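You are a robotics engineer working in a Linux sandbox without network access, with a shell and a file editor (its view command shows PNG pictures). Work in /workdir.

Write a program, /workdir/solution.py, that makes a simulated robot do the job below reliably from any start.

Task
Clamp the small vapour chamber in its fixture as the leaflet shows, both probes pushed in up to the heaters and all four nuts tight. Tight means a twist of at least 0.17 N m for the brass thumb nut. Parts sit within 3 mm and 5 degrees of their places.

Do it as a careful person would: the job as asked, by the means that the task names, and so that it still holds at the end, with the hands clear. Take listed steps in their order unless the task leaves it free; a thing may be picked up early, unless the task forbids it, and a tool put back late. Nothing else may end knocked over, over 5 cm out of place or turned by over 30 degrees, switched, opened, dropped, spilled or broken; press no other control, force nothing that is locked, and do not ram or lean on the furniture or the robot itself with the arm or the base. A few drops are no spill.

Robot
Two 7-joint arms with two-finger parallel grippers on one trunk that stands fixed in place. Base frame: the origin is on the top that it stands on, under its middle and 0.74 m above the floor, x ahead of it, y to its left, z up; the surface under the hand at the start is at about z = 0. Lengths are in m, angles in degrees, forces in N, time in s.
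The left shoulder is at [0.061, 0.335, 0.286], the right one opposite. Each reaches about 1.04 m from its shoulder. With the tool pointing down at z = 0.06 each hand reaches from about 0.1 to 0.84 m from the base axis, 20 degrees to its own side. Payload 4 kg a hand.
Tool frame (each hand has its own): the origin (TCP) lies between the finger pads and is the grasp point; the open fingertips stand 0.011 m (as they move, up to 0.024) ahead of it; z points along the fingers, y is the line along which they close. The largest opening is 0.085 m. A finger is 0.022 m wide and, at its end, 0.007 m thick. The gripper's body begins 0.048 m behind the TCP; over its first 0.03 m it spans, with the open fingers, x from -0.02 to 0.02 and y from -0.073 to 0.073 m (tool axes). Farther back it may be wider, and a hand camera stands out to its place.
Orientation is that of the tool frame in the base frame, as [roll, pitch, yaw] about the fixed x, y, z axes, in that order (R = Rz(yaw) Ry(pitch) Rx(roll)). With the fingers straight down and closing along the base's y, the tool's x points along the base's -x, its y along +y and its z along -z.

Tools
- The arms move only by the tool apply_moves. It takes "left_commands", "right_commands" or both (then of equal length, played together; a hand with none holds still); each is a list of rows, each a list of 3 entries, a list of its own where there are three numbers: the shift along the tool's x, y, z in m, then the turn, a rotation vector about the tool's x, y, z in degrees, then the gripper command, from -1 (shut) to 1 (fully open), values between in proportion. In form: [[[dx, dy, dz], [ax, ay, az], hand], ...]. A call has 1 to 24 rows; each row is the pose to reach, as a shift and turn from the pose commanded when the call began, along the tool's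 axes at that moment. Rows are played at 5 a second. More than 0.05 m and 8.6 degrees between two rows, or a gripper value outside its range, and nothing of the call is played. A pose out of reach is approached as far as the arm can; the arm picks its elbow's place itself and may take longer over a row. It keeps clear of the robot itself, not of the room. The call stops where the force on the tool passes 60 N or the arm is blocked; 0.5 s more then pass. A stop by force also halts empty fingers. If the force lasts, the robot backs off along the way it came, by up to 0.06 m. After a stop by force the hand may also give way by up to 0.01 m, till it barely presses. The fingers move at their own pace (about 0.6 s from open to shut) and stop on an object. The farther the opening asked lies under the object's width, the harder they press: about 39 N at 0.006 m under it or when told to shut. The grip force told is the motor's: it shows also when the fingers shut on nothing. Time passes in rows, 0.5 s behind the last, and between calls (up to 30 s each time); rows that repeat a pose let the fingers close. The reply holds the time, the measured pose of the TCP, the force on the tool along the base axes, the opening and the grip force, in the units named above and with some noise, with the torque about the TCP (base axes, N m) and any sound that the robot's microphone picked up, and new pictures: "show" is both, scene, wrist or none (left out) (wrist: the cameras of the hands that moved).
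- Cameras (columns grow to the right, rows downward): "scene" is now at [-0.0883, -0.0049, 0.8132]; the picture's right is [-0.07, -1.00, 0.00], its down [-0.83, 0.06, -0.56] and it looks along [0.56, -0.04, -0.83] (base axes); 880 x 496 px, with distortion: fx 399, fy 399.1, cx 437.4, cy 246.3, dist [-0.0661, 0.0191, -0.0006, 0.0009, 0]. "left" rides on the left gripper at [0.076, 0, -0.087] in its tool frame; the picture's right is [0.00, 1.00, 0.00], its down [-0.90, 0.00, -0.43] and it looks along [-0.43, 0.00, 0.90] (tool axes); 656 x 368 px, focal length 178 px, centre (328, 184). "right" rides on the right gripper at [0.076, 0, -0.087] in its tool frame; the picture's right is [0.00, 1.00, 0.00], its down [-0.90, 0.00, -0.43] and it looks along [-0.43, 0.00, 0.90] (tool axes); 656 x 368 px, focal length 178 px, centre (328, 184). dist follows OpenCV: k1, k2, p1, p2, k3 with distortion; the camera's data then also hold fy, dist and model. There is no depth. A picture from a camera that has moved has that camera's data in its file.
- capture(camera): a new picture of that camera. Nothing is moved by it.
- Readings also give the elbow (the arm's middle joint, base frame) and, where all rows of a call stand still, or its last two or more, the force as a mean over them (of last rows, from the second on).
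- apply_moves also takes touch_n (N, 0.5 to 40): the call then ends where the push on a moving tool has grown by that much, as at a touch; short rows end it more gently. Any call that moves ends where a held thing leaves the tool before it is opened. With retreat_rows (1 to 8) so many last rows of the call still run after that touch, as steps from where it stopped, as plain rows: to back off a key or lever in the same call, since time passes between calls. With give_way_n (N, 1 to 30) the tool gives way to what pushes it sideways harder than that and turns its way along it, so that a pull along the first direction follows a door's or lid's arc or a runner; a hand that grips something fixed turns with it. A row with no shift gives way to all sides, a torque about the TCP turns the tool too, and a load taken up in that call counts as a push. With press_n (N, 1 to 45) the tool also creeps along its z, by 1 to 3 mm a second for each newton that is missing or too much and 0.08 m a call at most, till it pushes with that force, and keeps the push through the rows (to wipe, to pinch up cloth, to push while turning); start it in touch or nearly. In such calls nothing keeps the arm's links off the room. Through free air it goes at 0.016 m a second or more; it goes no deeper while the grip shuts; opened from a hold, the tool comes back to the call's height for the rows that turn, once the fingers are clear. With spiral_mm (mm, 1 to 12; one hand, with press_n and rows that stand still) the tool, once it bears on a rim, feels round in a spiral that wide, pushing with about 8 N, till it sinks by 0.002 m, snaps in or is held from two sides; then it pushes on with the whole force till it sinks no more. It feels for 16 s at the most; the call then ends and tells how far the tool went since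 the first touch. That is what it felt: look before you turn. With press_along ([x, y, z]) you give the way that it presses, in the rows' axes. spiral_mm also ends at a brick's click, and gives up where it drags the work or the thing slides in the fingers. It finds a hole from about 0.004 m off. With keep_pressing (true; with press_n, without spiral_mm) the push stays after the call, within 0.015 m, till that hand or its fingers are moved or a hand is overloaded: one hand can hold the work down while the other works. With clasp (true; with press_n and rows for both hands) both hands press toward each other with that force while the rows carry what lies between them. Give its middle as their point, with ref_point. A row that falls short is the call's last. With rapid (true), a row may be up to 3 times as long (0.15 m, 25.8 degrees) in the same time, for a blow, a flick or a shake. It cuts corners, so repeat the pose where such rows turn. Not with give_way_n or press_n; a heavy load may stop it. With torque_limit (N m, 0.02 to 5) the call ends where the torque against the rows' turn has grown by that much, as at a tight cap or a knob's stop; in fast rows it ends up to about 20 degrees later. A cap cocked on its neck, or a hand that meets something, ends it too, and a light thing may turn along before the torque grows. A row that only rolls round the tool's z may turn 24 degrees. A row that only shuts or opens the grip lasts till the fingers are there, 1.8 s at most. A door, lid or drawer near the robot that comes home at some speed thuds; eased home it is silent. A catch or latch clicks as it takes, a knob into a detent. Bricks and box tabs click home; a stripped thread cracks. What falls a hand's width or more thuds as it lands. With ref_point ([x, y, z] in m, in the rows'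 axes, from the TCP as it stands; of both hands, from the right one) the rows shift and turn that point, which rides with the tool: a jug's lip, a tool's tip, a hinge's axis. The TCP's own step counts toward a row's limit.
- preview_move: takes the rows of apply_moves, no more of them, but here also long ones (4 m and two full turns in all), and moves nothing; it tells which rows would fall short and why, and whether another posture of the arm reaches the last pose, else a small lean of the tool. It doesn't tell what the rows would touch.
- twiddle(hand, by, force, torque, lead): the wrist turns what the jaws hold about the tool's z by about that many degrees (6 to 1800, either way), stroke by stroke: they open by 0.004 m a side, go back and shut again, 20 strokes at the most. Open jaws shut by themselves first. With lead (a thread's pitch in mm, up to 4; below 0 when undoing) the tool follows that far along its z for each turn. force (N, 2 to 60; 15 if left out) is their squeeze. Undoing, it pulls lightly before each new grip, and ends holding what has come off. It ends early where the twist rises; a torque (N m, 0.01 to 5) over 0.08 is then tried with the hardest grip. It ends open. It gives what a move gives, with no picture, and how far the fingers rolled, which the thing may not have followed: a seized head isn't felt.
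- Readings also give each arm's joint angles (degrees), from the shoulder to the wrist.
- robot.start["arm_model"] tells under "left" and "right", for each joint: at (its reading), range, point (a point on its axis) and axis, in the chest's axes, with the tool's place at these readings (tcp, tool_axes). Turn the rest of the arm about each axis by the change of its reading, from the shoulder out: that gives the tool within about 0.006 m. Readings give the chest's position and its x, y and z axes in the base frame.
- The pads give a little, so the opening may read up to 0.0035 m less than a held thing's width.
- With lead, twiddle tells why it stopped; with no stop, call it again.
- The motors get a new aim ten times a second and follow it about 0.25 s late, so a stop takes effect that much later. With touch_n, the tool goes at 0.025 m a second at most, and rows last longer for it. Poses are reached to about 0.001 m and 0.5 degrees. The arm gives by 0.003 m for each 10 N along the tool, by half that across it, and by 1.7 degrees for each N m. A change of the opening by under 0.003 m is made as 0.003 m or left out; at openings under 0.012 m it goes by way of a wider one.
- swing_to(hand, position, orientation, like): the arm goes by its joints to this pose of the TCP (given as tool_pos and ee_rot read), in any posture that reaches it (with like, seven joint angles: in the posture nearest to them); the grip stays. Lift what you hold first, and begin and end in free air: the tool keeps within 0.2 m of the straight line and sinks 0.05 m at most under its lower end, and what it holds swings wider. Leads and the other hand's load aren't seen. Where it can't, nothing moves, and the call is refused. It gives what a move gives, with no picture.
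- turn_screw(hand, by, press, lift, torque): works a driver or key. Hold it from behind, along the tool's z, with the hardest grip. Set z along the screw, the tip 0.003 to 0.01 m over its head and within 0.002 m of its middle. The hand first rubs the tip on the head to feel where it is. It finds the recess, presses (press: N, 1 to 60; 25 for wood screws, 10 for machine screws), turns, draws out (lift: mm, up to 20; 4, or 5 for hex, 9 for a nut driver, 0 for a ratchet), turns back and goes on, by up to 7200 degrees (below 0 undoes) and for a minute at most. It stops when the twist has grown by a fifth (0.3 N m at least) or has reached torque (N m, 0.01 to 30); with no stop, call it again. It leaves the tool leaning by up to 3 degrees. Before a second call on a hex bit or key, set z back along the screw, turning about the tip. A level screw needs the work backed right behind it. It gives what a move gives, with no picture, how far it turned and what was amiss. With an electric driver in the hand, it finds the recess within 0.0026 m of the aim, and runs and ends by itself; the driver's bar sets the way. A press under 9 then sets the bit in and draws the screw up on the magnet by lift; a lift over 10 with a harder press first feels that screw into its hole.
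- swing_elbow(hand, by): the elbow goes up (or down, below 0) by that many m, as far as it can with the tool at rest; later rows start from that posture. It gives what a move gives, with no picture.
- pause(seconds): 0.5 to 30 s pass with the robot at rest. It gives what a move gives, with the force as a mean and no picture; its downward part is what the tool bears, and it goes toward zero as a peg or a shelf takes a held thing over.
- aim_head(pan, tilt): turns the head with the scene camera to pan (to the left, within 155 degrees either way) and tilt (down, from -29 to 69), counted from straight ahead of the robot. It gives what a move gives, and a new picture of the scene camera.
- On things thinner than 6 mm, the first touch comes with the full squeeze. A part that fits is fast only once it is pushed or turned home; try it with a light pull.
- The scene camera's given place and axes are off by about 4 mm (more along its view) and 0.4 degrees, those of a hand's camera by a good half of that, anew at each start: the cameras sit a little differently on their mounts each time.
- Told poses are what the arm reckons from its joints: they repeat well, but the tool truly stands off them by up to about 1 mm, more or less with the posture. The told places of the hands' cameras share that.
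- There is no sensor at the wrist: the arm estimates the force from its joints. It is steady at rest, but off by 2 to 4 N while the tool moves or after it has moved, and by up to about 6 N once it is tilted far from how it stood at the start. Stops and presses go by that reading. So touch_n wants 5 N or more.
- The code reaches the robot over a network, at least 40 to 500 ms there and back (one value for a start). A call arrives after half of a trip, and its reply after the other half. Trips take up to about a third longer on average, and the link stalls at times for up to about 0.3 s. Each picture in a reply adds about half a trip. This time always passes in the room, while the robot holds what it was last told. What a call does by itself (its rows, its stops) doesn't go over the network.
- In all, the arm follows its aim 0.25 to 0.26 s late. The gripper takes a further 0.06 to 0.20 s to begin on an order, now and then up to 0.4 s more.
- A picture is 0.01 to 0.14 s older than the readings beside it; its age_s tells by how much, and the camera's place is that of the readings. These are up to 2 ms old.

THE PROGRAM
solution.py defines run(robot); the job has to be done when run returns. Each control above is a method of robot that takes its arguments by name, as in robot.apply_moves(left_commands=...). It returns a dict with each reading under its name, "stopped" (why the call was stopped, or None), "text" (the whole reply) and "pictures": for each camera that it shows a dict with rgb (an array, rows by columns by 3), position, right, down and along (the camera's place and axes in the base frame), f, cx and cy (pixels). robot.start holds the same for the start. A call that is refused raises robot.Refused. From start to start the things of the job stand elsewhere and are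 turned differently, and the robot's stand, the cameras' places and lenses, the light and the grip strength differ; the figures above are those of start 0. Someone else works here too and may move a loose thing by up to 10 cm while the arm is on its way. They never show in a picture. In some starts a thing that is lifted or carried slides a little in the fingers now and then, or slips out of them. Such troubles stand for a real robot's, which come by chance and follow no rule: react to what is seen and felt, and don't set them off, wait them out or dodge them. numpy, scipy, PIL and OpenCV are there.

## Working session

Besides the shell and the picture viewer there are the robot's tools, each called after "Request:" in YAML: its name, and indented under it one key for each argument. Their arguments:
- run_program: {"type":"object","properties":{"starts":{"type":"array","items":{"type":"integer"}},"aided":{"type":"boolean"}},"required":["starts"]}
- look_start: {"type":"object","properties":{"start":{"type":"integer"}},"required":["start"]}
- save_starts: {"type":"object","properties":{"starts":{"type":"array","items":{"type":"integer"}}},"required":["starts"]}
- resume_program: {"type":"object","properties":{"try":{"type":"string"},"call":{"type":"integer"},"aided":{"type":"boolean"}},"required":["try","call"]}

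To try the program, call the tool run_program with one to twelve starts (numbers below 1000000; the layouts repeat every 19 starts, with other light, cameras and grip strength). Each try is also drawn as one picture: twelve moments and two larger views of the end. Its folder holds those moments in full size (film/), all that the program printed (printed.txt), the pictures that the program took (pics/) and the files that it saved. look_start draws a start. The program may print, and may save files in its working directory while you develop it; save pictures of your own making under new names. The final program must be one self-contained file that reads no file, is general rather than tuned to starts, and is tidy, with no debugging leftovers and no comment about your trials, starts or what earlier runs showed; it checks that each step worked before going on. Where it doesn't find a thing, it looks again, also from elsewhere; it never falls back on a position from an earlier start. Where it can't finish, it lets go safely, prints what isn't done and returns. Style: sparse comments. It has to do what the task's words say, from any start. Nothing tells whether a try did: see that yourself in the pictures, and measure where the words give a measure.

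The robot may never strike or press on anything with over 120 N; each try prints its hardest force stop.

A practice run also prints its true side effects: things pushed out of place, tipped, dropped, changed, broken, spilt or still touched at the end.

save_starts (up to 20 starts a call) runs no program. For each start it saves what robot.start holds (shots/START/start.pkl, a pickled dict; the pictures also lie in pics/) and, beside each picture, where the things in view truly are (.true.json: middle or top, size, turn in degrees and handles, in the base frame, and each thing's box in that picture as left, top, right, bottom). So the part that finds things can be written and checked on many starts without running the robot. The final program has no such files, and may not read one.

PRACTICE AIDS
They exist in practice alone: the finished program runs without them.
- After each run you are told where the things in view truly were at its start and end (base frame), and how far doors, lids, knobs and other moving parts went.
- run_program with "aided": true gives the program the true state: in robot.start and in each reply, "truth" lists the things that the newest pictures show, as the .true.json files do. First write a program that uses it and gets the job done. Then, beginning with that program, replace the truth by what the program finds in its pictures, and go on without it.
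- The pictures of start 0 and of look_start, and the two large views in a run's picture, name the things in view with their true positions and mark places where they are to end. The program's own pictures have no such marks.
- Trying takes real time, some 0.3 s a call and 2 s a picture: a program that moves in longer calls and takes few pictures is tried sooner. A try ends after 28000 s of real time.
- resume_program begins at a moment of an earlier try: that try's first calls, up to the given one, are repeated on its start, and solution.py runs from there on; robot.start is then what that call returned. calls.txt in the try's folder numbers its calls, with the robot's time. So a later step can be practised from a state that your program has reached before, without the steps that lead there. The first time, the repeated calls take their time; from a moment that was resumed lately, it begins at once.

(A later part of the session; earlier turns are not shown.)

Request:
run_program:
  starts: [2,6,10,11,5,7]
  aided: true

```text
start 2: the program ran to its end; ended at 3231 s after 1911 calls; force stops 17, the hardest at 80 N; side effects: stack nut3 on the floor; cart was pushed out of place; picture: runs/018_start2/film.png
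truly, at the start (base frame, m): heater cradle middle [0.242, 0.247, 0.009], turned 53.0 degrees; copper heater middle [0.26, 0.403, 0.012], turned 146.0 degrees; thermocouple probe middle [0.33, -0.477, 0.008], turned -168.0 degrees; copper heater middle [0.391, 0.32, 0.012], turned 98.0 degrees; thermocouple probe middle [0.422, -0.263, 0.008], turned -156.0 degrees; small vapour chamber middle [0.432, 0.208, 0.002], turned -83.0 degrees; flanged heat sink middle [0.567, 0.413, 0.016], turned -71.0 degrees; spacer sleeve middle [0.258, -0.276, 0.013], turned 167.0 degrees; spacer sleeve middle [0.179, -0.325, 0.013], turned 114.0 degrees; spacer sleeve middle [0.226, -0.186, 0.013], turned -122.0 degrees; spacer sleeve middle [0.254, -0.328, 0.013], turned -73.0 degrees; brass thumb nut middle [0.45, -0.042, 0.009], turned -136.0 degrees; brass thumb nut middle [0.466, -0.172, 0.009], turned -126.0 degrees; brass thumb nut middle [0.229, -0.06, 0.009], turned -28.0 degrees; brass thumb nut middle [0.312, -0.26, 0.009], turned 155.0 degrees; test stack leaflet middle [0.601, 0.04, 0.133], turned -89.0 degrees
truly, at the end (base frame, m): heater cradle middle [0.37, 0.01, 0.021], turned 90.0 degrees; thermocouple probe middle [0.319, -0.01, 0.02], turned -90.0 degrees; thermocouple probe middle [0.321, 0.03, 0.02], turned -91.0 degrees; flanged heat sink middle [0.37, 0.011, 0.061], turned -90.0 degrees; spacer sleeve middle [0.342, -0.052, 0.066], turned -113.0 degrees; spacer sleeve middle [0.398, 0.072, 0.066], turned 159.0 degrees; spacer sleeve middle [0.341, 0.072, 0.066], turned -92.0 degrees; spacer sleeve middle [0.398, -0.052, 0.066], turned -56.0 degrees; brass thumb nut middle [0.342, 0.072, 0.088], turned -156.0 degrees; brass thumb nut middle [0.398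, -0.052, 0.088], turned -120.0 degrees; brass thumb nut middle [0.398, 0.072, 0.088], turned -9.0 degrees
Trying again: the part has slipped out of the fingers.
Trying again: the part has slipped out of the fingers.
Trying again: the part has slipped out of the fingers.
Trying again: the part has slipped out of the fingers.
Trying again: no sink is to be found.
Trying again: the part has slipped out of the fingers.
Trying again: the part has slipped out of the fingers.
Trying again: the part has slipped out of the fingers.
Trying again: the part has slipped out of the fingers.
Trying again: the nut 3 does not go in.
Trying again: the part has slipped out of the fingers.
Trying again: the part has slipped out of the fingers.
Trying again: the part has slipped out of the fingers.
Trying again: the right arm was stopped on its way.
Trying again: no nut can be taken.
Trying again: no nut can be taken.
Trying again: no nut can be taken.
Not finished, since the nut 4 does not get into its seat. Not done: nut 4.

start 6: the program ran to its end; ended at 2819 s after 1876 calls; force stops 6, the hardest at 80 N; side effects: none; picture: runs/018_start6/film.png
truly, at the start (base frame, m): heater cradle middle [0.202, 0.136, 0.009], turned -125.0 degrees; copper heater middle [0.272, 0.401, 0.012], turned 112.0 degrees; thermocouple probe middle [0.317, -0.159, 0.008], turned 170.0 degrees; copper heater middle [0.308, 0.255, 0.012], turned -153.0 degrees; thermocouple probe middle [0.4, -0.152, 0.008], turned 15.0 degrees; small vapour chamber middle [0.451, 0.174, 0.002], turned -90.0 degrees; flanged heat sink middle [0.428, 0.361, 0.016], turned -16.0 degrees; spacer sleeve middle [0.303, -0.299, 0.013], turned -100.0 degrees; spacer sleeve middle [0.328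, 0.154, 0.013], turned 135.0 degrees; spacer sleeve middle [0.213, -0.179, 0.013], turned 161.0 degrees; spacer sleeve middle [0.436, 0.013, 0.013], turned 40.0 degrees; brass thumb nut middle [0.361, -0.366, 0.009], turned 100.0 degrees; brass thumb nut middle [0.456, 0.071, 0.009], turned -77.0 degrees; brass thumb nut middle [0.496, -0.318, 0.009], turned -21.0 degrees; brass thumb nut middle [0.206, -0.127, 0.009], turned -5.0 degrees; test stack leaflet middle [0.61, 0.022, 0.133], turned -92.0 degrees
truly, at the end (base frame, m): heater cradle middle [0.37, 0.01, 0.021], turned -90.0 degrees; thermocouple probe middle [0.32, 0.031, 0.02], turned -90.0 degrees; copper heater middle [0.371, 0.03, 0.029], turned -90.0 degrees; thermocouple probe middle [0.319, -0.009, 0.02], turned -180.0 degrees; flanged heat sink middle [0.369, 0.011, 0.061], turned -90.0 degrees; spacer sleeve middle [0.398, 0.073, 0.066], turned 22.0 degrees; spacer sleeve middle [0.342, 0.072, 0.066], turned 147.0 degrees; spacer sleeve middle [0.398, -0.051, 0.066], turned -98.0 degrees; spacer sleeve middle [0.367, 0.078, 0.061], turned -154.0 degrees; brass thumb nut middle [0.361, -0.366, 0.009], turned 100.0 degrees; brass thumb nut middle [0.456, 0.071, 0.009], turned -77.0 degrees; brass thumb nut middle [0.496, -0.318, 0.009], turned -21.0 degrees; brass thumb nut middle [0.206, -0.127, 0.009], turned -5.0 degrees
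Trying again: the part has slipped out of the fingers.
Trying again: the part has slipped out of the fingers.
Trying again: the heater 2 does not go in.
Trying again: the probe 1 does not go in.
Trying again: the part has slipped out of the fingers.
Trying again: the part has slipped out of the fingers.
Trying again: no sink is to be found.
Trying again: no sink is to be found.
Trying again: the part has slipped out of the fingers.
Trying again: the fingers closed to 6 mm on the sleeve.
Trying again: the part has slipped out of the fingers.
Trying again: the part has slipped out of the fingers.
Trying again: no sleeve can be taken.
Trying again: no sleeve can be taken.
Trying again: no sleeve can be taken.
Trying again: no sleeve can be taken.
Not finished, since the sleeve 4 does not get into its seat. Not done: sleeve 4, nut 1, nut 2, nut 3, nut 4.

start 10: the program ran to its end; ended at 199 s after 172 calls; force stops 0; side effects: none; picture: runs/018_start10/film.png
truly, at the start (base frame, m): heater cradle middle [0.28, 0.326, 0.009], turned 166.0 degrees; copper heater middle [0.289, 0.162, 0.012], turned 28.0 degrees; thermocouple probe middle [0.42, 0.065, 0.008], turned 88.0 degrees; copper heater middle [0.138, 0.219, 0.012], turned -59.0 degrees; thermocouple probe middle [0.176, 0.05, 0.008], turned 168.0 degrees; small vapour chamber middle [0.354, 0.184, 0.011], turned -81.0 degrees; flanged heat sink middle [0.43, 0.341, 0.016], turned 11.0 degrees; spacer sleeve middle [0.465, -0.028, 0.013], turned -130.0 degrees; spacer sleeve middle [0.248, -0.358, 0.013], turned 69.0 degrees; spacer sleeve middle [0.445, -0.334, 0.013], turned -114.0 degrees; spacer sleeve middle [0.315, -0.218, 0.013], turned -177.0 degrees; brass thumb nut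 middle [0.479, -0.121, 0.009], turned 35.0 degrees; brass thumb nut middle [0.237, -0.126, 0.009], turned -69.0 degrees; brass thumb nut middle [0.401, -0.175, 0.009], turned 157.0 degrees; brass thumb nut middle [0.328, -0.27, 0.009], turned -117.0 degrees; test stack leaflet middle [0.611, -0.003, 0.133], turned -90.0 degrees
truly, at the end (base frame, m): heater cradle middle [0.37, -0.04, 0.021], turned 90.0 degrees; copper heater middle [0.37, -0.021, 0.03], turned 0.0 degrees; thermocouple probe middle [0.42, 0.065, 0.008], turned 88.0 degrees; copper heater middle [0.08, 0.202, 0.012], turned -58.0 degrees; thermocouple probe middle [0.176, 0.05, 0.008], turned 168.0 degrees; small vapour chamber middle [0.354, 0.184, 0.011], turned -81.0 degrees; flanged heat sink middle [0.43, 0.341, 0.016], turned 11.0 degrees; spacer sleeve middle [0.465, -0.028, 0.013], turned -130.0 degrees; spacer sleeve middle [0.248, -0.358, 0.013], turned 69.0 degrees; spacer sleeve middle [0.445, -0.334, 0.013], turned -114.0 degrees; spacer sleeve middle [0.315, -0.218, 0.013], turned -177.0 degrees; brass thumb nut middle [0.479, -0.121, 0.009], turned 35.0 degrees; brass thumb nut middle [0.237, -0.126, 0.009], turned -69.0 degrees; brass thumb nut middle [0.401, -0.175, 0.009], turned 157.0 degrees; brass thumb nut middle [0.328, -0.27, 0.009], turned -117.0 degrees
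Trying again: the fingers met something above the heater.
Trying again: the right arm finds no way.
Trying again: the right arm finds no way.
Trying again: the right arm finds no way.
Trying again: the right arm finds no way.
Not finished, since the heater 2 does not get into its seat. Not done: heater 2, probe 1, probe 2, chamber, heat sink, sleeve 1, sleeve 2, sleeve 3, sleeve 4, nut 1, nut 2, nut 3, nut 4.

start 11: the program ran to its end; ended at 1202 s after 656 calls; force stops 0; side effects: none; picture: runs/018_start11/film.png
truly, at the start (base frame, m): heater cradle middle [0.247, 0.201, 0.009], turned -150.0 degrees; copper heater middle [0.088, 0.077, 0.012], turned 49.0 degrees; thermocouple probe middle [0.162, 0.079, 0.008], turned 112.0 degrees; copper heater middle [0.347, 0.402, 0.012], turned 48.0 degrees; thermocouple probe middle [0.212, -0.106, 0.008], turned 115.0 degrees; small vapour chamber middle [0.359, 0.218, 0.012], turned -91.0 degrees; flanged heat sink middle [0.565, 0.358, 0.016], turned -36.0 degrees; spacer sleeve middle [0.331, -0.256, 0.013], turned 64.0 degrees; spacer sleeve middle [0.369, -0.338, 0.013], turned 150.0 degrees; spacer sleeve middle [0.46, -0.457, 0.013], turned 66.0 degrees; spacer sleeve middle [0.294, -0.286, 0.013], turned -128.0 degrees; brass thumb nut middle [0.339, -0.177, 0.009], turned -92.0 degrees; brass thumb nut middle [0.244, -0.202, 0.009], turned 180.0 degrees; brass thumb nut middle [0.168, -0.004, 0.009], turned -63.0 degrees; brass thumb nut middle [0.241, -0.263, 0.009], turned 117.0 degrees; test stack leaflet middle [0.544, -0.019, 0.133], turned -94.0 degrees
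truly, at the end (base frame, m): heater cradle middle [0.37, 0.01, 0.021], turned -90.0 degrees; copper heater middle [0.37, 0.03, 0.03], turned -90.0 degrees; thermocouple probe middle [0.162, 0.079, 0.008], turned 112.0 degrees; copper heater middle [0.318, 0.009, 0.024], turned -2.0 degrees; thermocouple probe middle [0.212, -0.106, 0.008], turned 115.0 degrees; small vapour chamber middle [0.359, 0.218, 0.012], turned -91.0 degrees; flanged heat sink middle [0.565, 0.358, 0.016], turned -36.0 degrees; spacer sleeve middle [0.331, -0.256, 0.013], turned 64.0 degrees; spacer sleeve middle [0.369, -0.338, 0.013], turned 150.0 degrees; spacer sleeve middle [0.46, -0.457, 0.013], turned 66.0 degrees; spacer sleeve middle [0.294, -0.286, 0.013], turned -128.0 degrees; brass thumb nut middle [0.339, -0.177, 0.009], turned -92.0 degrees; brass thumb nut middle [0.244, -0.202, 0.009], turned 180.0 degrees; brass thumb nut middle [0.168, -0.004, 0.009], turned -63.0 degrees; brass thumb nut middle [0.241, -0.263, 0.009], turned 117.0 degrees
Trying again: the part has slipped out of the fingers.
Trying again: the part has slipped out of the fingers.
Trying again: no heater can be taken.
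Trying again: no heater can be taken.
Trying again: no heater can be taken.
Trying again: no heater can be taken.
Not finished, since the heater 2 does not get into its seat. Not done: heater 2, probe 1, probe 2, chamber, heat sink, sleeve 1, sleeve 2, sleeve 3, sleeve 4, nut 1, nut 2, nut 3, nut 4.

start 5: the program ran to its end; ended at 1666 s after 952 calls; force stops 2, the hardest at 77 N; side effects: cart was pushed out of place; picture: runs/018_start5/film.png
truly, at the start (base frame, m): heater cradle middle [0.13, -0.027, 0.009], turned -60.0 degrees; copper heater middle [0.418, 0.216, 0.012], turned -102.0 degrees; thermocouple probe middle [0.199, 0.116, 0.008], turned 89.0 degrees; copper heater middle [0.086, 0.091, 0.012], turned 107.0 degrees; thermocouple probe middle [0.422, -0.053, 0.008], turned -26.0 degrees; small vapour chamber middle [0.419, 0.107, 0.002], turned -91.0 degrees; flanged heat sink middle [0.248, 0.339, 0.016], turned -135.0 degrees; spacer sleeve middle [0.351, -0.263, 0.013], turned -99.0 degrees; spacer sleeve middle [0.168, -0.375, 0.013], turned -10.0 degrees; spacer sleeve middle [0.319, -0.37, 0.013], turned -52.0 degrees; spacer sleeve middle [0.44, -0.423, 0.013], turned 117.0 degrees; brass thumb nut middle [0.152, -0.297, 0.009], turned 88.0 degrees; brass thumb nut middle [0.493, -0.433, 0.009], turned -121.0 degrees; brass thumb nut middle [0.179, -0.197, 0.009], turned 0.0 degrees; brass thumb nut middle [0.229, -0.358, 0.009], turned -4.0 degrees; test stack leaflet middle [0.568, -0.054, 0.133], turned -88.0 degrees
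truly, at the end (base frame, m): heater cradle middle [0.32, -0.089, 0.021], turned -90.0 degrees; copper heater middle [0.32, -0.107, 0.039], turned -149.0 degrees; thermocouple probe middle [0.199, 0.116, 0.008], turned 89.0 degrees; copper heater middle [0.32, -0.069, 0.03], turned 0.0 degrees; thermocouple probe middle [0.422, -0.053, 0.008], turned -26.0 degrees; small vapour chamber middle [0.419, 0.107, 0.002], turned -91.0 degrees; flanged heat sink middle [0.248, 0.339, 0.016], turned -135.0 degrees; spacer sleeve middle [0.351, -0.263, 0.013], turned -99.0 degrees; spacer sleeve middle [0.168, -0.375, 0.013], turned -10.0 degrees; spacer sleeve middle [0.319, -0.37, 0.013], turned -52.0 degrees; spacer sleeve middle [0.44, -0.423, 0.013], turned 117.0 degrees; brass thumb nut middle [0.152, -0.297, 0.009], turned 88.0 degrees; brass thumb nut middle [0.493, -0.433, 0.009], turned -121.0 degrees; brass thumb nut middle [0.179, -0.197, 0.009], turned 0.0 degrees; brass thumb nut middle [0.229, -0.358, 0.009], turned -4.0 degrees
Trying again: the part has slipped out of the fingers.
Trying again: no heater is to be found.
Trying again: no heater is to be found.
Trying again: no heater can be taken.
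Trying again: no heater can be taken.
Not finished, since the heater 2 does not get into its seat. Not done: heater 2, probe 1, probe 2, chamber, heat sink, sleeve 1, sleeve 2, sleeve 3, sleeve 4, nut 1, nut 2, nut 3, nut 4.

start 7: the program ran to its end; ended at 2281 s after 795 calls; force stops 0; side effects: none; picture: runs/018_start7/film.png
truly, at the start (base frame, m): heater cradle middle [0.108, -0.031, 0.009], turned -18.0 degrees; copper heater middle [0.321, 0.311, 0.012], turned -11.0 degrees; thermocouple probe middle [0.399, -0.212, 0.008], turned -178.0 degrees; copper heater middle [0.199, 0.156, 0.012], turned -77.0 degrees; thermocouple probe middle [0.366, -0.402, 0.008], turned -109.0 degrees; small vapour chamber middle [0.411, 0.098, 0.002], turned -70.0 degrees; flanged heat sink middle [0.405, 0.279, 0.016], turned -92.0 degrees; spacer sleeve middle [0.223, -0.45, 0.013], turned 81.0 degrees; spacer sleeve middle [0.379, -0.459, 0.013], turned -78.0 degrees; spacer sleeve middle [0.148, -0.224, 0.013], turned 107.0 degrees; spacer sleeve middle [0.334, -0.502, 0.013], turned -20.0 degrees; brass thumb nut middle [0.544, -0.417, 0.009], turned 123.0 degrees; brass thumb nut middle [0.419, -0.084, 0.009], turned -11.0 degrees; brass thumb nut middle [0.186, -0.169, 0.009], turned 158.0 degrees; brass thumb nut middle [0.362, -0.302, 0.009], turned -92.0 degrees; test stack leaflet middle [0.569, -0.114, 0.133], turned -90.0 degrees
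truly, at the end (base frame, m): thermocouple probe middle [0.271, -0.07, 0.02], turned -90.0 degrees; thermocouple probe middle [0.268, -0.111, 0.02], turned 180.0 degrees; flanged heat sink middle [0.32, -0.09, 0.061], turned -90.0 degrees; spacer sleeve middle [0.292, -0.152, 0.066], turned -158.0 degrees; spacer sleeve middle [0.348, -0.151, 0.066], turned -21.0 degrees; spacer sleeve middle [0.292, -0.028, 0.066], turned 92.0 degrees; spacer sleeve middle [0.348, -0.028, 0.066], turned 56.0 degrees; brass thumb nut middle [0.292, -0.152, 0.088], turned 138.0 degrees; brass thumb nut middle [0.292, -0.028, 0.088], turned -9.0 degrees; brass thumb nut middle [0.348, -0.028, 0.088], turned 142.0 degrees; brass thumb nut middle [0.348, -0.152, 0.088], turned -73.0 degrees
Trying again: the part has slipped out of the fingers.
Trying again: the part has slipped out of the fingers.
Trying again: the part has slipped out of the fingers.
Trying again: the part has slipped out of the fingers.
Trying again: the part has slipped out of the fingers.
Trying again: the part has slipped out of the fingers.
The stack is built and clamped.
```

```bash
cd /workdir && ls && wc -l src/*.py && cat tr.sh
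```

```text
build.sh
core.py
dv.py
ex1.py
ex2.py
ex3.py
lib0.py
mk.sh
pics
runs
shots
solution.py
src
start0
tmp
tr.sh
vw.py
  275 src/a_geometry.py
  454 src/b_vision.py
  109 src/b_wstudy.py
  209 src/c_motion.py
  171 src/d_plan.py
  130 src/e_bench.py
  533 src/f_job.py
 1881 total
#!/bin/sh
# tr.sh RUN_startS [from to]
f=/workdir/runs/$1/trace.txt
grep -v "\. apply_moves None\|capture None\|as was asked" $f | awk -v a=${2:-0} -v b=${3:-99999} '$1>=a && $1<=b' | sed 's,{"[lr][a-z ]*joints[^]]*\]\},,; s,; the commanded pose is now the measured one,,' | cut -c1-${W:-190}
```

```bash
cd /workdir && cat src/a_geometry.py src/c_motion.py
```

```text
"""Builds the vapour chamber test stack in the order of its leaflet.

Lengths are in mm, angles in degrees, poses are 4x4 matrices in the base frame.
"""
import collections
import contextlib
import copy
import functools
import itertools

import cv2
import numpy as np
from numpy.linalg import inv, norm
from scipy import ndimage
from scipy.spatial import ConvexHull
from scipy.spatial.transform import Rotation

# ---------------------------------------------------------------- geometry

X, Y, Z = np.eye(3)
CORNERS = np.array(list(itertools.product((-1.0, 1.0), repeat=3)))


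def frame(x=0.0, y=0.0, z=0.0, yaw=0.0, pitch=0.0, roll=0.0):
    pose = np.eye(4)
    pose[:3, :3] = Rotation.from_euler("xyz", [roll, pitch, yaw], degrees=True).as_matrix()
    pose[:3, 3] = x, y, z
    return pose


def moved(pose, shift=(0, 0, 0), turn=(0, 0, 0)):
    """The pose shifted, and turned about its own origin, along the outer axes."""
    out = pose.copy()
    out[:3, :3] = cv2.Rodrigues(np.radians(turn, dtype=float))[0] @ pose[:3, :3]
    out[:3, 3] += shift
    return out


def at_height(pose, z):
    return moved(pose, Z * (z - pose[2, 3]))


def apply(pose, points):
    return np.asarray(points, float) @ pose[:3, :3].T + pose[:3, 3]


def turn_between(a, b):
    return Rotation.from_matrix(b[:3, :3] @ a[:3, :3].T).as_rotvec(degrees=True)


def distance(a, b):
    return norm(a[:2, 3] - b[:2, 3])


def heading(vector):
    return np.degrees(np.arctan2(vector[1], vector[0]))


def yaw_of(pose):
    return heading(pose[:3, 1]) - 90


def tilt_of(pose):
    return np.degrees(np.arccos(min(1.0, abs(pose[2, 2]))))


def wrap(angle, period=360):
    return (angle + period / 2) % period - period / 2


def box(x, y, z):
    """A box from its ranges, as the matrix that maps the cube of side 2 onto it."""
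    ranges = np.array([x, y, z], float)
    out = np.diag([*np.abs(ranges[:, 1] - ranges[:, 0]) / 2, 1])
    out[:3, 3] = ranges.mean(1)
    return out


def beam(a, b, width, depth):
    """A box from point a to point b; its width lies as nearly along x as it can."""
    along = np.subtract(b, a) / 2
    third = np.cross(along, X + 1e-6 * Y)
    third /= norm(third)
    out = np.eye(4)
    out[:3, :3] = np.c_[np.cross(third, along) / norm(along) * width / 2, along, third * depth / 2]
    out[:3, 3] = a + along
    return out


def corners(boxes):
    return np.einsum("nij,kj->nki", boxes[:, :3, :3], CORNERS) + boxes[:, None, :3, 3]


def gap(first, second):
    """A lower bound on the distance between two sets of boxes, by separating axes."""
    ends = [b[:, :3, :3].transpose(0, 2, 1) for b in (first, second)]
    offsets = first[:, None, :3, 3] - second[None, :, :3, 3]
    spans = [np.abs(e).sum(1) for e in ends]
    rough = (np.abs(offsets) - spans[0][:, None] - spans[1][None]).max(2)
    i, j = np.nonzero(rough < 30)
    if not len(i):
        return 30.0
    a, b = ends[0][i], ends[1][j]
    axes = np.concatenate([a, b, np.cross(a[:, :, None], b[:, None]).reshape(-1, 9, 3) + 1e-6], 1)
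    axes /= norm(axes, axis=2, keepdims=True)
    reach = np.abs(axes @ np.concatenate([a, b], 1).transpose(0, 2, 1)).sum(2)
    return min(30.0, (np.abs(axes @ offsets[i, j][:, :, None])[..., 0] - reach).max(1).min())


def hidden(points, eye, boxes):
    """Which of the points have a box between them and the eye."""
    if not len(boxes):
        return np.zeros(len(points), bool)
    back = inv(boxes)
    start = (back[:, :3, :3] @ eye + back[:, :3, 3])[:, :, None]
    way = back[:, :3, :3] @ (points - eye).T + 1e-9
    one, two = (-1 - start) / way, (1 - start) / way
    enter, leave = np.minimum(one, two).max(1), np.maximum(one, two).min(1)
    return ((enter < leave) & (enter < 1) & (enter > 0)).any(0)


# ---------------------------------------------------------------- models

def outline(x, y, cut=0.0):
    return np.array([(sx * (x - a), sy * (y - b))
                     for sx, sy in ((1, 1), (-1, 1), (-1, -1), (1, -1))
                     for a, b in (((0, cut), (cut, 0))[::sx * sy] if cut else ((0, 0),))])


def circle(radius, sides=24):
    angles = np.arange(sides) * 2 * np.pi / sides
    return radius * np.c_[np.cos(angles), np.sin(angles)]


def level(points, z):
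    return np.c_[points, np.full(len(points), z)]


def prism(points, low, high):
    return np.r_[level(points, low), level(points, high)]


def bevelled(x, y, z, bevel):
    return np.concatenate([CORNERS * (np.array([x, y, z]) - bevel + bevel * a) for a in (X, Y, Z)])


def hull_edges(body):
    """The edges of a convex body, each with the normals of its two faces."""
    hull = ConvexHull(body)
    normals = hull.equations[:, :3]
    return [(*body[np.delete(vertices, k)], normals[face], normals[other], 0)
            for face, (vertices, others) in enumerate(zip(hull.simplices, hull.neighbors))
            for k, other in enumerate(others) if other > face and normals[face] @ normals[other] < 0.9999]


class Shape:
    """Convex bodies, further lines that show on them, and boxes for the room that they take."""

    def __init__(self, bodies, boxes, lines=(), screens=(), step=1.3):
        self.body = np.concatenate(bodies) if bodies else np.zeros((1, 3))
        self.half = np.abs(self.body).max(0)
        self.boxes, self.screens = (np.array(b).reshape(-1, 4, 4) for b in (boxes, screens))
        segments = [edge for body in bodies for edge in hull_edges(body)]
        for points, normal in lines:
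            pairs = zip(points, np.roll(points, -1, 0)) if len(points) > 2 else [np.array(points, float)]
            segments += [(a, b, normal, 0 * normal, 1) for a, b in pairs]
        rows = []
        for a, b, first, second, drawn in segments:
            count = max(1, round(norm(b - a) / step))
            rows += [np.r_[a + (b - a) * (k + 0.5) / count, (b - a) / count, first, second, drawn]
                     for k in range(count)]
        self.points, self.steps, self.first, self.second, drawn = np.split(np.array(rows), [3, 6, 9, 12], 1)
        self.drawn = drawn[:, 0] > 0

    def edges(self, eye):
        """Points on the edges that show from the eye, and the short steps along them."""
        sight = eye - self.points
        first, second = (sight * self.first).sum(1), (sight * self.second).sum(1)
        shown = np.where(self.drawn, first > 0.25 * norm(sight, axis=1), first * second < 0)
        shown &= ~hidden(self.points, eye, self.screens)
        return self.points[shown], self.steps[shown]


def rims(radii, z):
    return [(level(circle(radius, 24 if radius > 4 else 12), z), np.sign(z) * Z) for radius in radii]


STUDS = [(-28, 62), (28, -62), (28, 62), (-28, -62)]
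PINS = [(-28, 33), (-28, -33), (28, 33), (28, -33), (-11, 43), (-11, -43)]
POCKETS = [20, -20]
PLATE_TOP, PIN_TOP, SHOULDER_TOP, STUD_TOP = 12, 47.5, 45, 88
PROBE_TIP = 64
FINS = box((-40, 40), (-25, 25), (4, 28))
SIDES = [frame(yaw=a) for a in (0, 90, 180, 270)]

# Each part has its origin in the middle of its body, x along it and z up.
# A heater is a copper cube on a white base, a nut a knurled head on a hub.
SHAPES = {
    "cradle": Shape([prism(outline(40, 25), -9, 9)], [box((-40, 40), (-25, 25), (-9, 9))],
                    [(level(outline(10.25, 10.25) + (x, 0), 9), Z) for x in POCKETS]),
    "heater": Shape([bevelled(10, 10, 11.5, 1)], [box((-10, 10), (-10, 10), (-11.5, 11.5))],
                    [(level(outline(9.5, 9.5), 11), Z)]
                    + [(apply(side, [(10, -9, -8.5), (10, 9, -8.5)]), side[:3, 0]) for side in SIDES]),
    "probe": Shape([bevelled(16, 8, 8, 1.5)], [box((-16, 16), (-8, 8), (-8, 8)), box((16, PROBE_TIP), (-2, 2), (-2, 2))],
                   [(np.array([(22, y, 0), (PROBE_TIP - 1, y, 0)]), Z) for y in (1.2, -1.2)],
                   [box((-16, 16), (-6, 6), (-6, 6))]),
    "chamber": Shape([prism(outline(40, 25, 5), -1, 1)], [box((-40, 40), (-25, 25), (-2.25, 2.25)), box((40, 54), (10, 14), (-2, 2))],
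                     [(level(outline(11.5, 3.7) - (0, 16), 2.2), Z)]
                     + [(np.array([(41, y, 0), (53, y, 0)]), up) for y in (10.5, 13.5) for up in (Z, -Z)]),
    "sink": Shape([prism(outline(75, 40), -4, 4)], [box((-75, 75), (-40, 40), (-4, 4)), FINS], screens=[FINS]),
    "sleeve": Shape([prism(circle(8), -13, 13)], [box((-8, 8), (-8, 8), (-13, 13))], rims((8, 3.5), 13) + rims((8, 3.5), -13)),
    "nut": Shape([np.r_[prism(circle(12.4), -3.5, 7.3), level(circle(11.3), 8.5)], prism(circle(7), -8.5, -3.5)],
                 [box((-12.4, 12.4), (-12.4, 12.4), (-3.5, 8.5)), box((-7, 7), (-7, 7), (-8.5, -3.5))],
                 rims((11.6, 3.2), 8.5) + rims((7, 3.2), -8.5) + rims((12.2,), -3.55),
                 [frame(yaw=a) @ box((-11.3, 11.3), (-4.6, 4.6), (-3.4, 7.3)) for a in (0, 45, 90, 135)]
                 + [frame(yaw=a) @ box((-4.8, 4.8), (-4.8, 4.8), (-8.3, 0)) for a in (0, 45)]),
}
NEEDED = {"cradle": 1, "heater": 2, "probe": 2, "chamber": 1, "sink": 1, "sleeve": 4, "nut": 4}
SYMMETRY = {"cradle": 180, "heater": 90, "probe": 360, "chamber": 360, "sink": 180, "sleeve": 0, "nut": 0}

# The rolls at which a part can rest on a level surface.
STANCES = {"cradle": (0, 90, 180), "heater": (0, 90, 180), "probe": (0,), "chamber": (0, 180), "sink": (0, 180),
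           "sleeve": (0, 90), "nut": (0, 42, 90, 180)}


@functools.cache
def symmetries(kind):
    rolls = {"probe": (0, 90, 180, 270), "sleeve": (0, 180)}.get(kind, (0,))
    return np.array([frame(roll=b) @ frame(yaw=a) for a in range(0, 360, SYMMETRY[kind] or 15) for b in rolls])


def twins(kind, pose):
    """The poses in which a part looks the same."""
    return pose @ symmetries(kind)


def nearest_twin(kind, pose, other):
    return max(twins(kind, pose), key=lambda twin: (twin[:3, :3] * other[:3, :3]).sum())


def rest_height(kind, pose):
    """How high the middle of a part that is turned like this lies over what bears it."""
    points = corners(SHAPES[kind].boxes).reshape(-1, 3) if SYMMETRY[kind] else SHAPES[kind].body
    return -(points @ pose[2, :3]).min()


def resting(kind, pose):
    return any((twins(kind, frame(roll=roll))[:, 2, :3] @ pose[2, :3]).max() > 0.999 for roll in STANCES[kind])


# The fixture has its origin on the bench amid the studs, x toward its back.
POSTS = ([(spot, 6.5, PLATE_TOP, SHOULDER_TOP) for spot in STUDS] + [(spot, 2.6, SHOULDER_TOP, STUD_TOP) for spot in STUDS]
         + [(spot, 2.5, PLATE_TOP, PIN_TOP) for spot in PINS])


def post_boxes(scale):
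    return [box((x - scale * r, x + scale * r), (y - scale * r, y + scale * r), z) for (x, y), r, *z in POSTS]


PLATE = Shape([prism(outline(73.65, 88.65) - (23, 0), PLATE_TOP - 0.01, PLATE_TOP)]
              + [prism(circle(r, 16) + spot, low, high) for spot, r, low, high in POSTS],
              [box((-98, 52), (-90, 90), (0, PLATE_TOP)), box((-35, -11), (-114, 114), (0, 5))] + post_boxes(1),
              screens=post_boxes(0.65), step=2.5)

# The chamber's rest is bolted down to the left of the fixture.
REST_TOP = 14
REST = frame(10, 200) @ np.array([box((-12, 12), (-57, 57), (0, 2)), box((-15, 15), (-35, 35), (0, 3))]
                                 + [box((-15, 15), (s * 26, s * 31), (0, REST_TOP)) for s in (1, -1)]
                                 + [box((-4, 4), (s * 42, s * 50), (0, 4.5)) for s in (1, -1)])

# The leaflet has its origin in the middle of its foot, x toward its back.
SHEET = np.array([(0, -210, 3), (0, 210, 3), (188, 210, 263), (188, -210, 263)], float)
LEAFLET = Shape([np.r_[SHEET, SHEET + (1, 0, -1)]],
                [frame(yaw=90) @ beam((0, -5, 0), (0, -193, 260), 420, 12), box((110, 600), (-210, 210), (0, 140)),
                 box((185, 600), (-240, 240), (0, 190))], step=8)


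# ---------------------------------------------------------------- arms

DOWN = np.diag([-1.0, 1, -1, 1])
CAMERA = frame(75.7, 0, -86.3) @ frame(pitch=-25.5) @ frame(yaw=90)
WIDEST = 85
SAFE_HEIGHT = 370
UPPER_ARM, FOREARM, WRIST = 421, 314, 309.5
TRUNK = np.array([box((-70, 45), (-35, 35), (0, 900)), box((-55, 55), (-50, 50), (0, 25))])
PALM = [box((-38, 38), (-38, 38), (-130, -66)), box((-45, 45), (-45, 45), (-WRIST - 40, -130)),
        box((38, 106), (-23, 23), (-124, -78)), box((-58, -38), (-25, 25), (-128, -78)),
        box((38, 90), (-48, 48), (-192, -133))]


class Trouble(Exception):
    """A step did not go as it should."""


def tool(x, y, z, yaw, pitch=0.0):
    return frame(x, y, z, yaw, -pitch) @ DOWN


def backed(pose, by):
    return pose @ frame(z=-by)


def tips(width):
    """How far the fingertips stand ahead of the TCP."""
    return np.sqrt(57.15 ** 2 - (width / 2 - 5.4) ** 2) - 32.7


@functools.lru_cache(maxsize=32)
def hand(width):
    """The gripper as boxes in the tool frame; the first two are the pads."""
    half, tip = width / 2, tips(width)
    finger = [(11, half, half + 7.5, tip - 38, tip), (9, half + 7.5, half + 15, tip - 38, tip - 5),
              (19, half, half + 31, tip - 58, tip - 38)]
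    return np.array([box((-x, x), (s * a, s * b), (top, end)) for x, a, b, top, end in finger for s in (1, -1)]
                    + [box((-20, 20), (-max(63, half + 31), max(63, half + 31)), (-90, min(-48, tip - 58)))] + PALM)


def pad_edges(width):
    """The edges of the open pads that stand out in a hand's own picture."""
    tip = tips(width) + 0.6
    ends = [((-10.8, 0, -33), (-10.8, 0, -3)), ((-8, 0, 0), (8.5, 0, 0)), ((10.6, 1.6, -33), (10.6, 1.6, -3)),
            ((10.6, 0.7, 0), (10.6, 6, 0)), ((10.6, 2.2, -36.9), (10.6, 6, -36.9))]
    return Shape([], [], [(np.add(e, (0, width / 2, tip)) * (1, s, 1), X) for e in ends for s in (1, -1)])


def blend(a, b, share, spin=0.0):
    """The pose that share of the way from a to b, with so many degrees of the way as a turn about the upright."""
    rest = turn_between(a, moved(b, turn=-spin * Z))
    return moved(moved(a, share * (b - a)[:3, 3], share * rest), turn=share * spin * Z)


def between(a, b, step=45.0, spin=0.0):
    """Poses on the straight way from a to b, a row apart."""
    turn = abs(spin) + norm(turn_between(a, moved(b, turn=-spin * Z)))
    count = int(max(1, np.ceil(norm((b - a)[:3, 3]) / step), np.ceil(turn / 8)))
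    return [blend(a, b, k / count, spin) for k in range(1, count + 1)]


class Arm:
    """One arm. It keeps the commanded pose, since rows count from that."""

    def __init__(self, robot, side):
        self.robot, self.side = robot, side
        self.sign = 1 if side == "left" else -1
        self.shoulder = 1000 * np.add(robot.start["arm_model"][side]["point"][1], robot.start["chest position"])
        self.column = frame(*self.shoulder)[None] @ box((-48, 48), (-48, 48), (-self.shoulder[2], 50))
        self.home = tool(430, self.sign * 560, SAFE_HEIGHT, self.sign * 210)
        self.mounts, self.shunned = [], []
        self.load, self.holding = NO_BOXES, 0
        self.read(robot.start)
        self.aim, self.opening = self.pose, min(WIDEST, self.width)

    def read(self, reply):
        roll, pitch, yaw = reply[f"{self.side}_ee_rot"]
        self.pose = frame(*np.multiply(reply[f"{self.side}_tool_pos"], 1000), yaw, pitch, roll)
        self.width = 1000 * reply[f"{self.side}_gripper_width"]
        self.force = np.array(reply[f"{self.side}_force"])
        self.joints = np.array(reply[f"{self.side}_joint angles"])
        self.elbow = np.multiply(reply[f"{self.side}_elbow"], 1000)
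        self.reply = reply

    def rows(self, poses):
        grip = float(np.clip(2 * self.opening / WIDEST - 1, -1, 1))
        rows, turn = [], np.zeros(3)
        for step in inv(self.aim) @ np.array(poses):
            short = turn_between(np.eye(4), step)
            turn = min(short, short * (1 - 360 / max(norm(short), 1e-9)), key=lambda t: norm(t - turn))
            rows.append([(step[:3, 3] / 1000).tolist(), turn.tolist(), grip])
        return {f"{self.side}_commands": rows}

    def play(self, poses, **options):
        """Goes through the poses and tells whether it got to the last."""
        for first in range(0, len(poses), 20):
            some = poses[first:first + 20]
            self.read(self.robot.apply_moves(**self.rows(some), **options))
            off = norm(self.pose[:3, 3] - some[-1][:3, 3]) > 8 or norm(turn_between(self.pose, some[-1])) > 3
            if self.reply["stopped"] or off or "press_n" in options:
                self.aim = self.pose
                return False
            self.aim = some[-1]
        return True

    def move(self, pose, step=45.0, **options):
        return self.play(between(self.aim, pose, step) + [pose], **options)

    def settle(self, pose, within=0.4):
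        """Goes to a pose in free air, works off what is left of the way, and counts from there."""
        if norm((pose - self.aim)[:3, 3]) > 0.1:
            self.move(pose, 20)
        for _ in range(3):
            off, turn = (pose - self.pose)[:3, 3], turn_between(self.pose, pose)
            if norm(off * (1, 1, 0.6)) > within or norm(turn) > 0.5:
                share = np.clip(1 - 0.3 / (norm(off) + 1e-9), 0.6, 1)
                self.move(moved(self.aim, share * off, turn * (norm(turn) > 0.5)))
        self.aim = pose

    def feel(self, goal, force, near=1.0):
        """Goes toward the goal till it is near or a touch has stopped it twice in one place."""
        for _ in range(5):
            start = self.pose[:3, 3]
            if self.move(goal, 4, touch_n=force) or min(norm(self.pose[:3, 3] - start) / 0.8,
                                                        norm((goal - self.pose)[:3, 3]) / near) < 1:
                break

    def check_load(self):
        if self.holding and (self.width < self.holding - 7 or "left the tool" in str(self.reply["stopped"])):
            self.load, self.holding = NO_BOXES, 0
            raise Trouble("the part has slipped out of the fingers")

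    def swing(self, pose):
        like = [-self.sign * heading(pose[:3, 3] - self.shoulder), 20, 0, 95, 0, 65, self.sign * (180 - self.roll(pose))]
        angles = Rotation.from_matrix(pose[:3, :3]).as_euler("xyz", degrees=True)
        try:
            self.read(self.robot.swing_to(hand=self.side, position=(pose[:3, 3] / 1000).tolist(), orientation=angles.tolist(), like=like))
        except self.robot.Refused:
            return
        self.aim = self.pose

    def twiddle(self, by, torque):
        """Turns a nut clockwise and tells whether the twist rose to the torque."""
        self.read(self.robot.twiddle(hand=self.side, by=by, lead=1.0, torque=torque))
        self.aim, self.opening = self.pose, self.width
        return "rose to the torque" in self.reply["text"]

    def grip(self, opening):
        self.opening = opening
        self.play([self.aim] * 2)

    def look(self):
        """A picture from the hand. With the fingers wide open it also shows how the camera sits on its mount."""
        view = View(self.robot.capture(camera=self.side)["pictures"][self.side])
        view.tool = view.pose @ inv(CAMERA)
        view.tool[:3, 3] = self.pose[:3, 3]
        if self.width > WIDEST - 0.3 and len(self.mounts) < 7:
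            pads, view.pose = pad_edges(self.width), CAMERA
            shifts = np.concatenate([lattice(6, 0.5) + z * Z for z in range(-8, 9)]) @ CAMERA[:3, :3].T
            seen = fit(pads, best_match(pads, [np.eye(4)], shifts, view), [view], (3, 3, 3, 0, 0, 0), 1.5)
            self.mounts += [-seen[:3, 3]] * (support(pads, seen, view) > 0.5)
        view.pose = view.tool @ moved(CAMERA, np.median(self.mounts, 0) if self.mounts else 0)
        view.screens = view.tool @ hand(self.width)[:7]
        return view

    def links(self, pose):
        """The elbow, at its highest, and the wrist for a pose of the tool."""
        wrist = apply(pose, -WRIST * Z)
        span = norm(wrist - self.shoulder)
        along = (wrist - self.shoulder) / span
        up = Z - along * along[2] - 1e-3 * X
        middle = np.clip((span ** 2 + UPPER_ARM ** 2 - FOREARM ** 2) / (2 * span), -UPPER_ARM, UPPER_ARM)
        return self.shoulder + middle * along + np.sqrt(UPPER_ARM ** 2 - middle ** 2) * up / norm(up), wrist

    def slack(self, pose):
        """How far, in mm or degrees, a pose lies within the arm's reach."""
        elbow, wrist = self.links(pose)
        span = norm(wrist - self.shoulder)
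        bend = np.degrees(np.arccos(np.clip((wrist - elbow) @ pose[:3, 2] / FOREARM, -1, 1)))
        outward = (wrist - self.shoulder)[:2]
        lean = (elbow - self.shoulder)[:2] @ outward / norm(outward)
        slack = min(span - 255, 726 - span, 3 * (113 - bend), lean - 55)
        return min(slack, 3 * (gap(self.limbs(pose), TRUNK) - 5)) if slack > -50 else slack

    def limbs(self, pose):
        elbow, wrist = self.links(pose)
        return np.array([beam(self.shoulder, elbow, 95, 95), beam(elbow, wrist, 85, 85)])

    def roll(self, pose):
        """About where the last joint stands for a pose, from 0 to 360 over its range."""
        return (yaw_of(pose) - heading(apply(pose, -WRIST * Z) - self.shoulder)) % 360

    def spin(self, a, b):
        """The turn about the upright from pose a to pose b that keeps the last joint within its range."""
        start = self.roll(a) + 360 * round((180 - self.sign * self.joints[6] - self.roll(a)) / 360)
        swing = wrap(heading(apply(b, -WRIST * Z) - self.shoulder) - heading(apply(a, -WRIST * Z) - self.shoulder))
        return self.roll(b) - start + swing

    def reaches(self, poses):
        """Whether the robot's own preview passes these poses."""
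        for count in (24, 12, 6):
            some = poses[::-max(1, -(-len(poses) // count))][::-1]
            try:
                return f"{self.side} hand would fall short" not in self.robot.preview_move(**self.rows(some))
            except self.robot.Refused:
                continue
        return False
```

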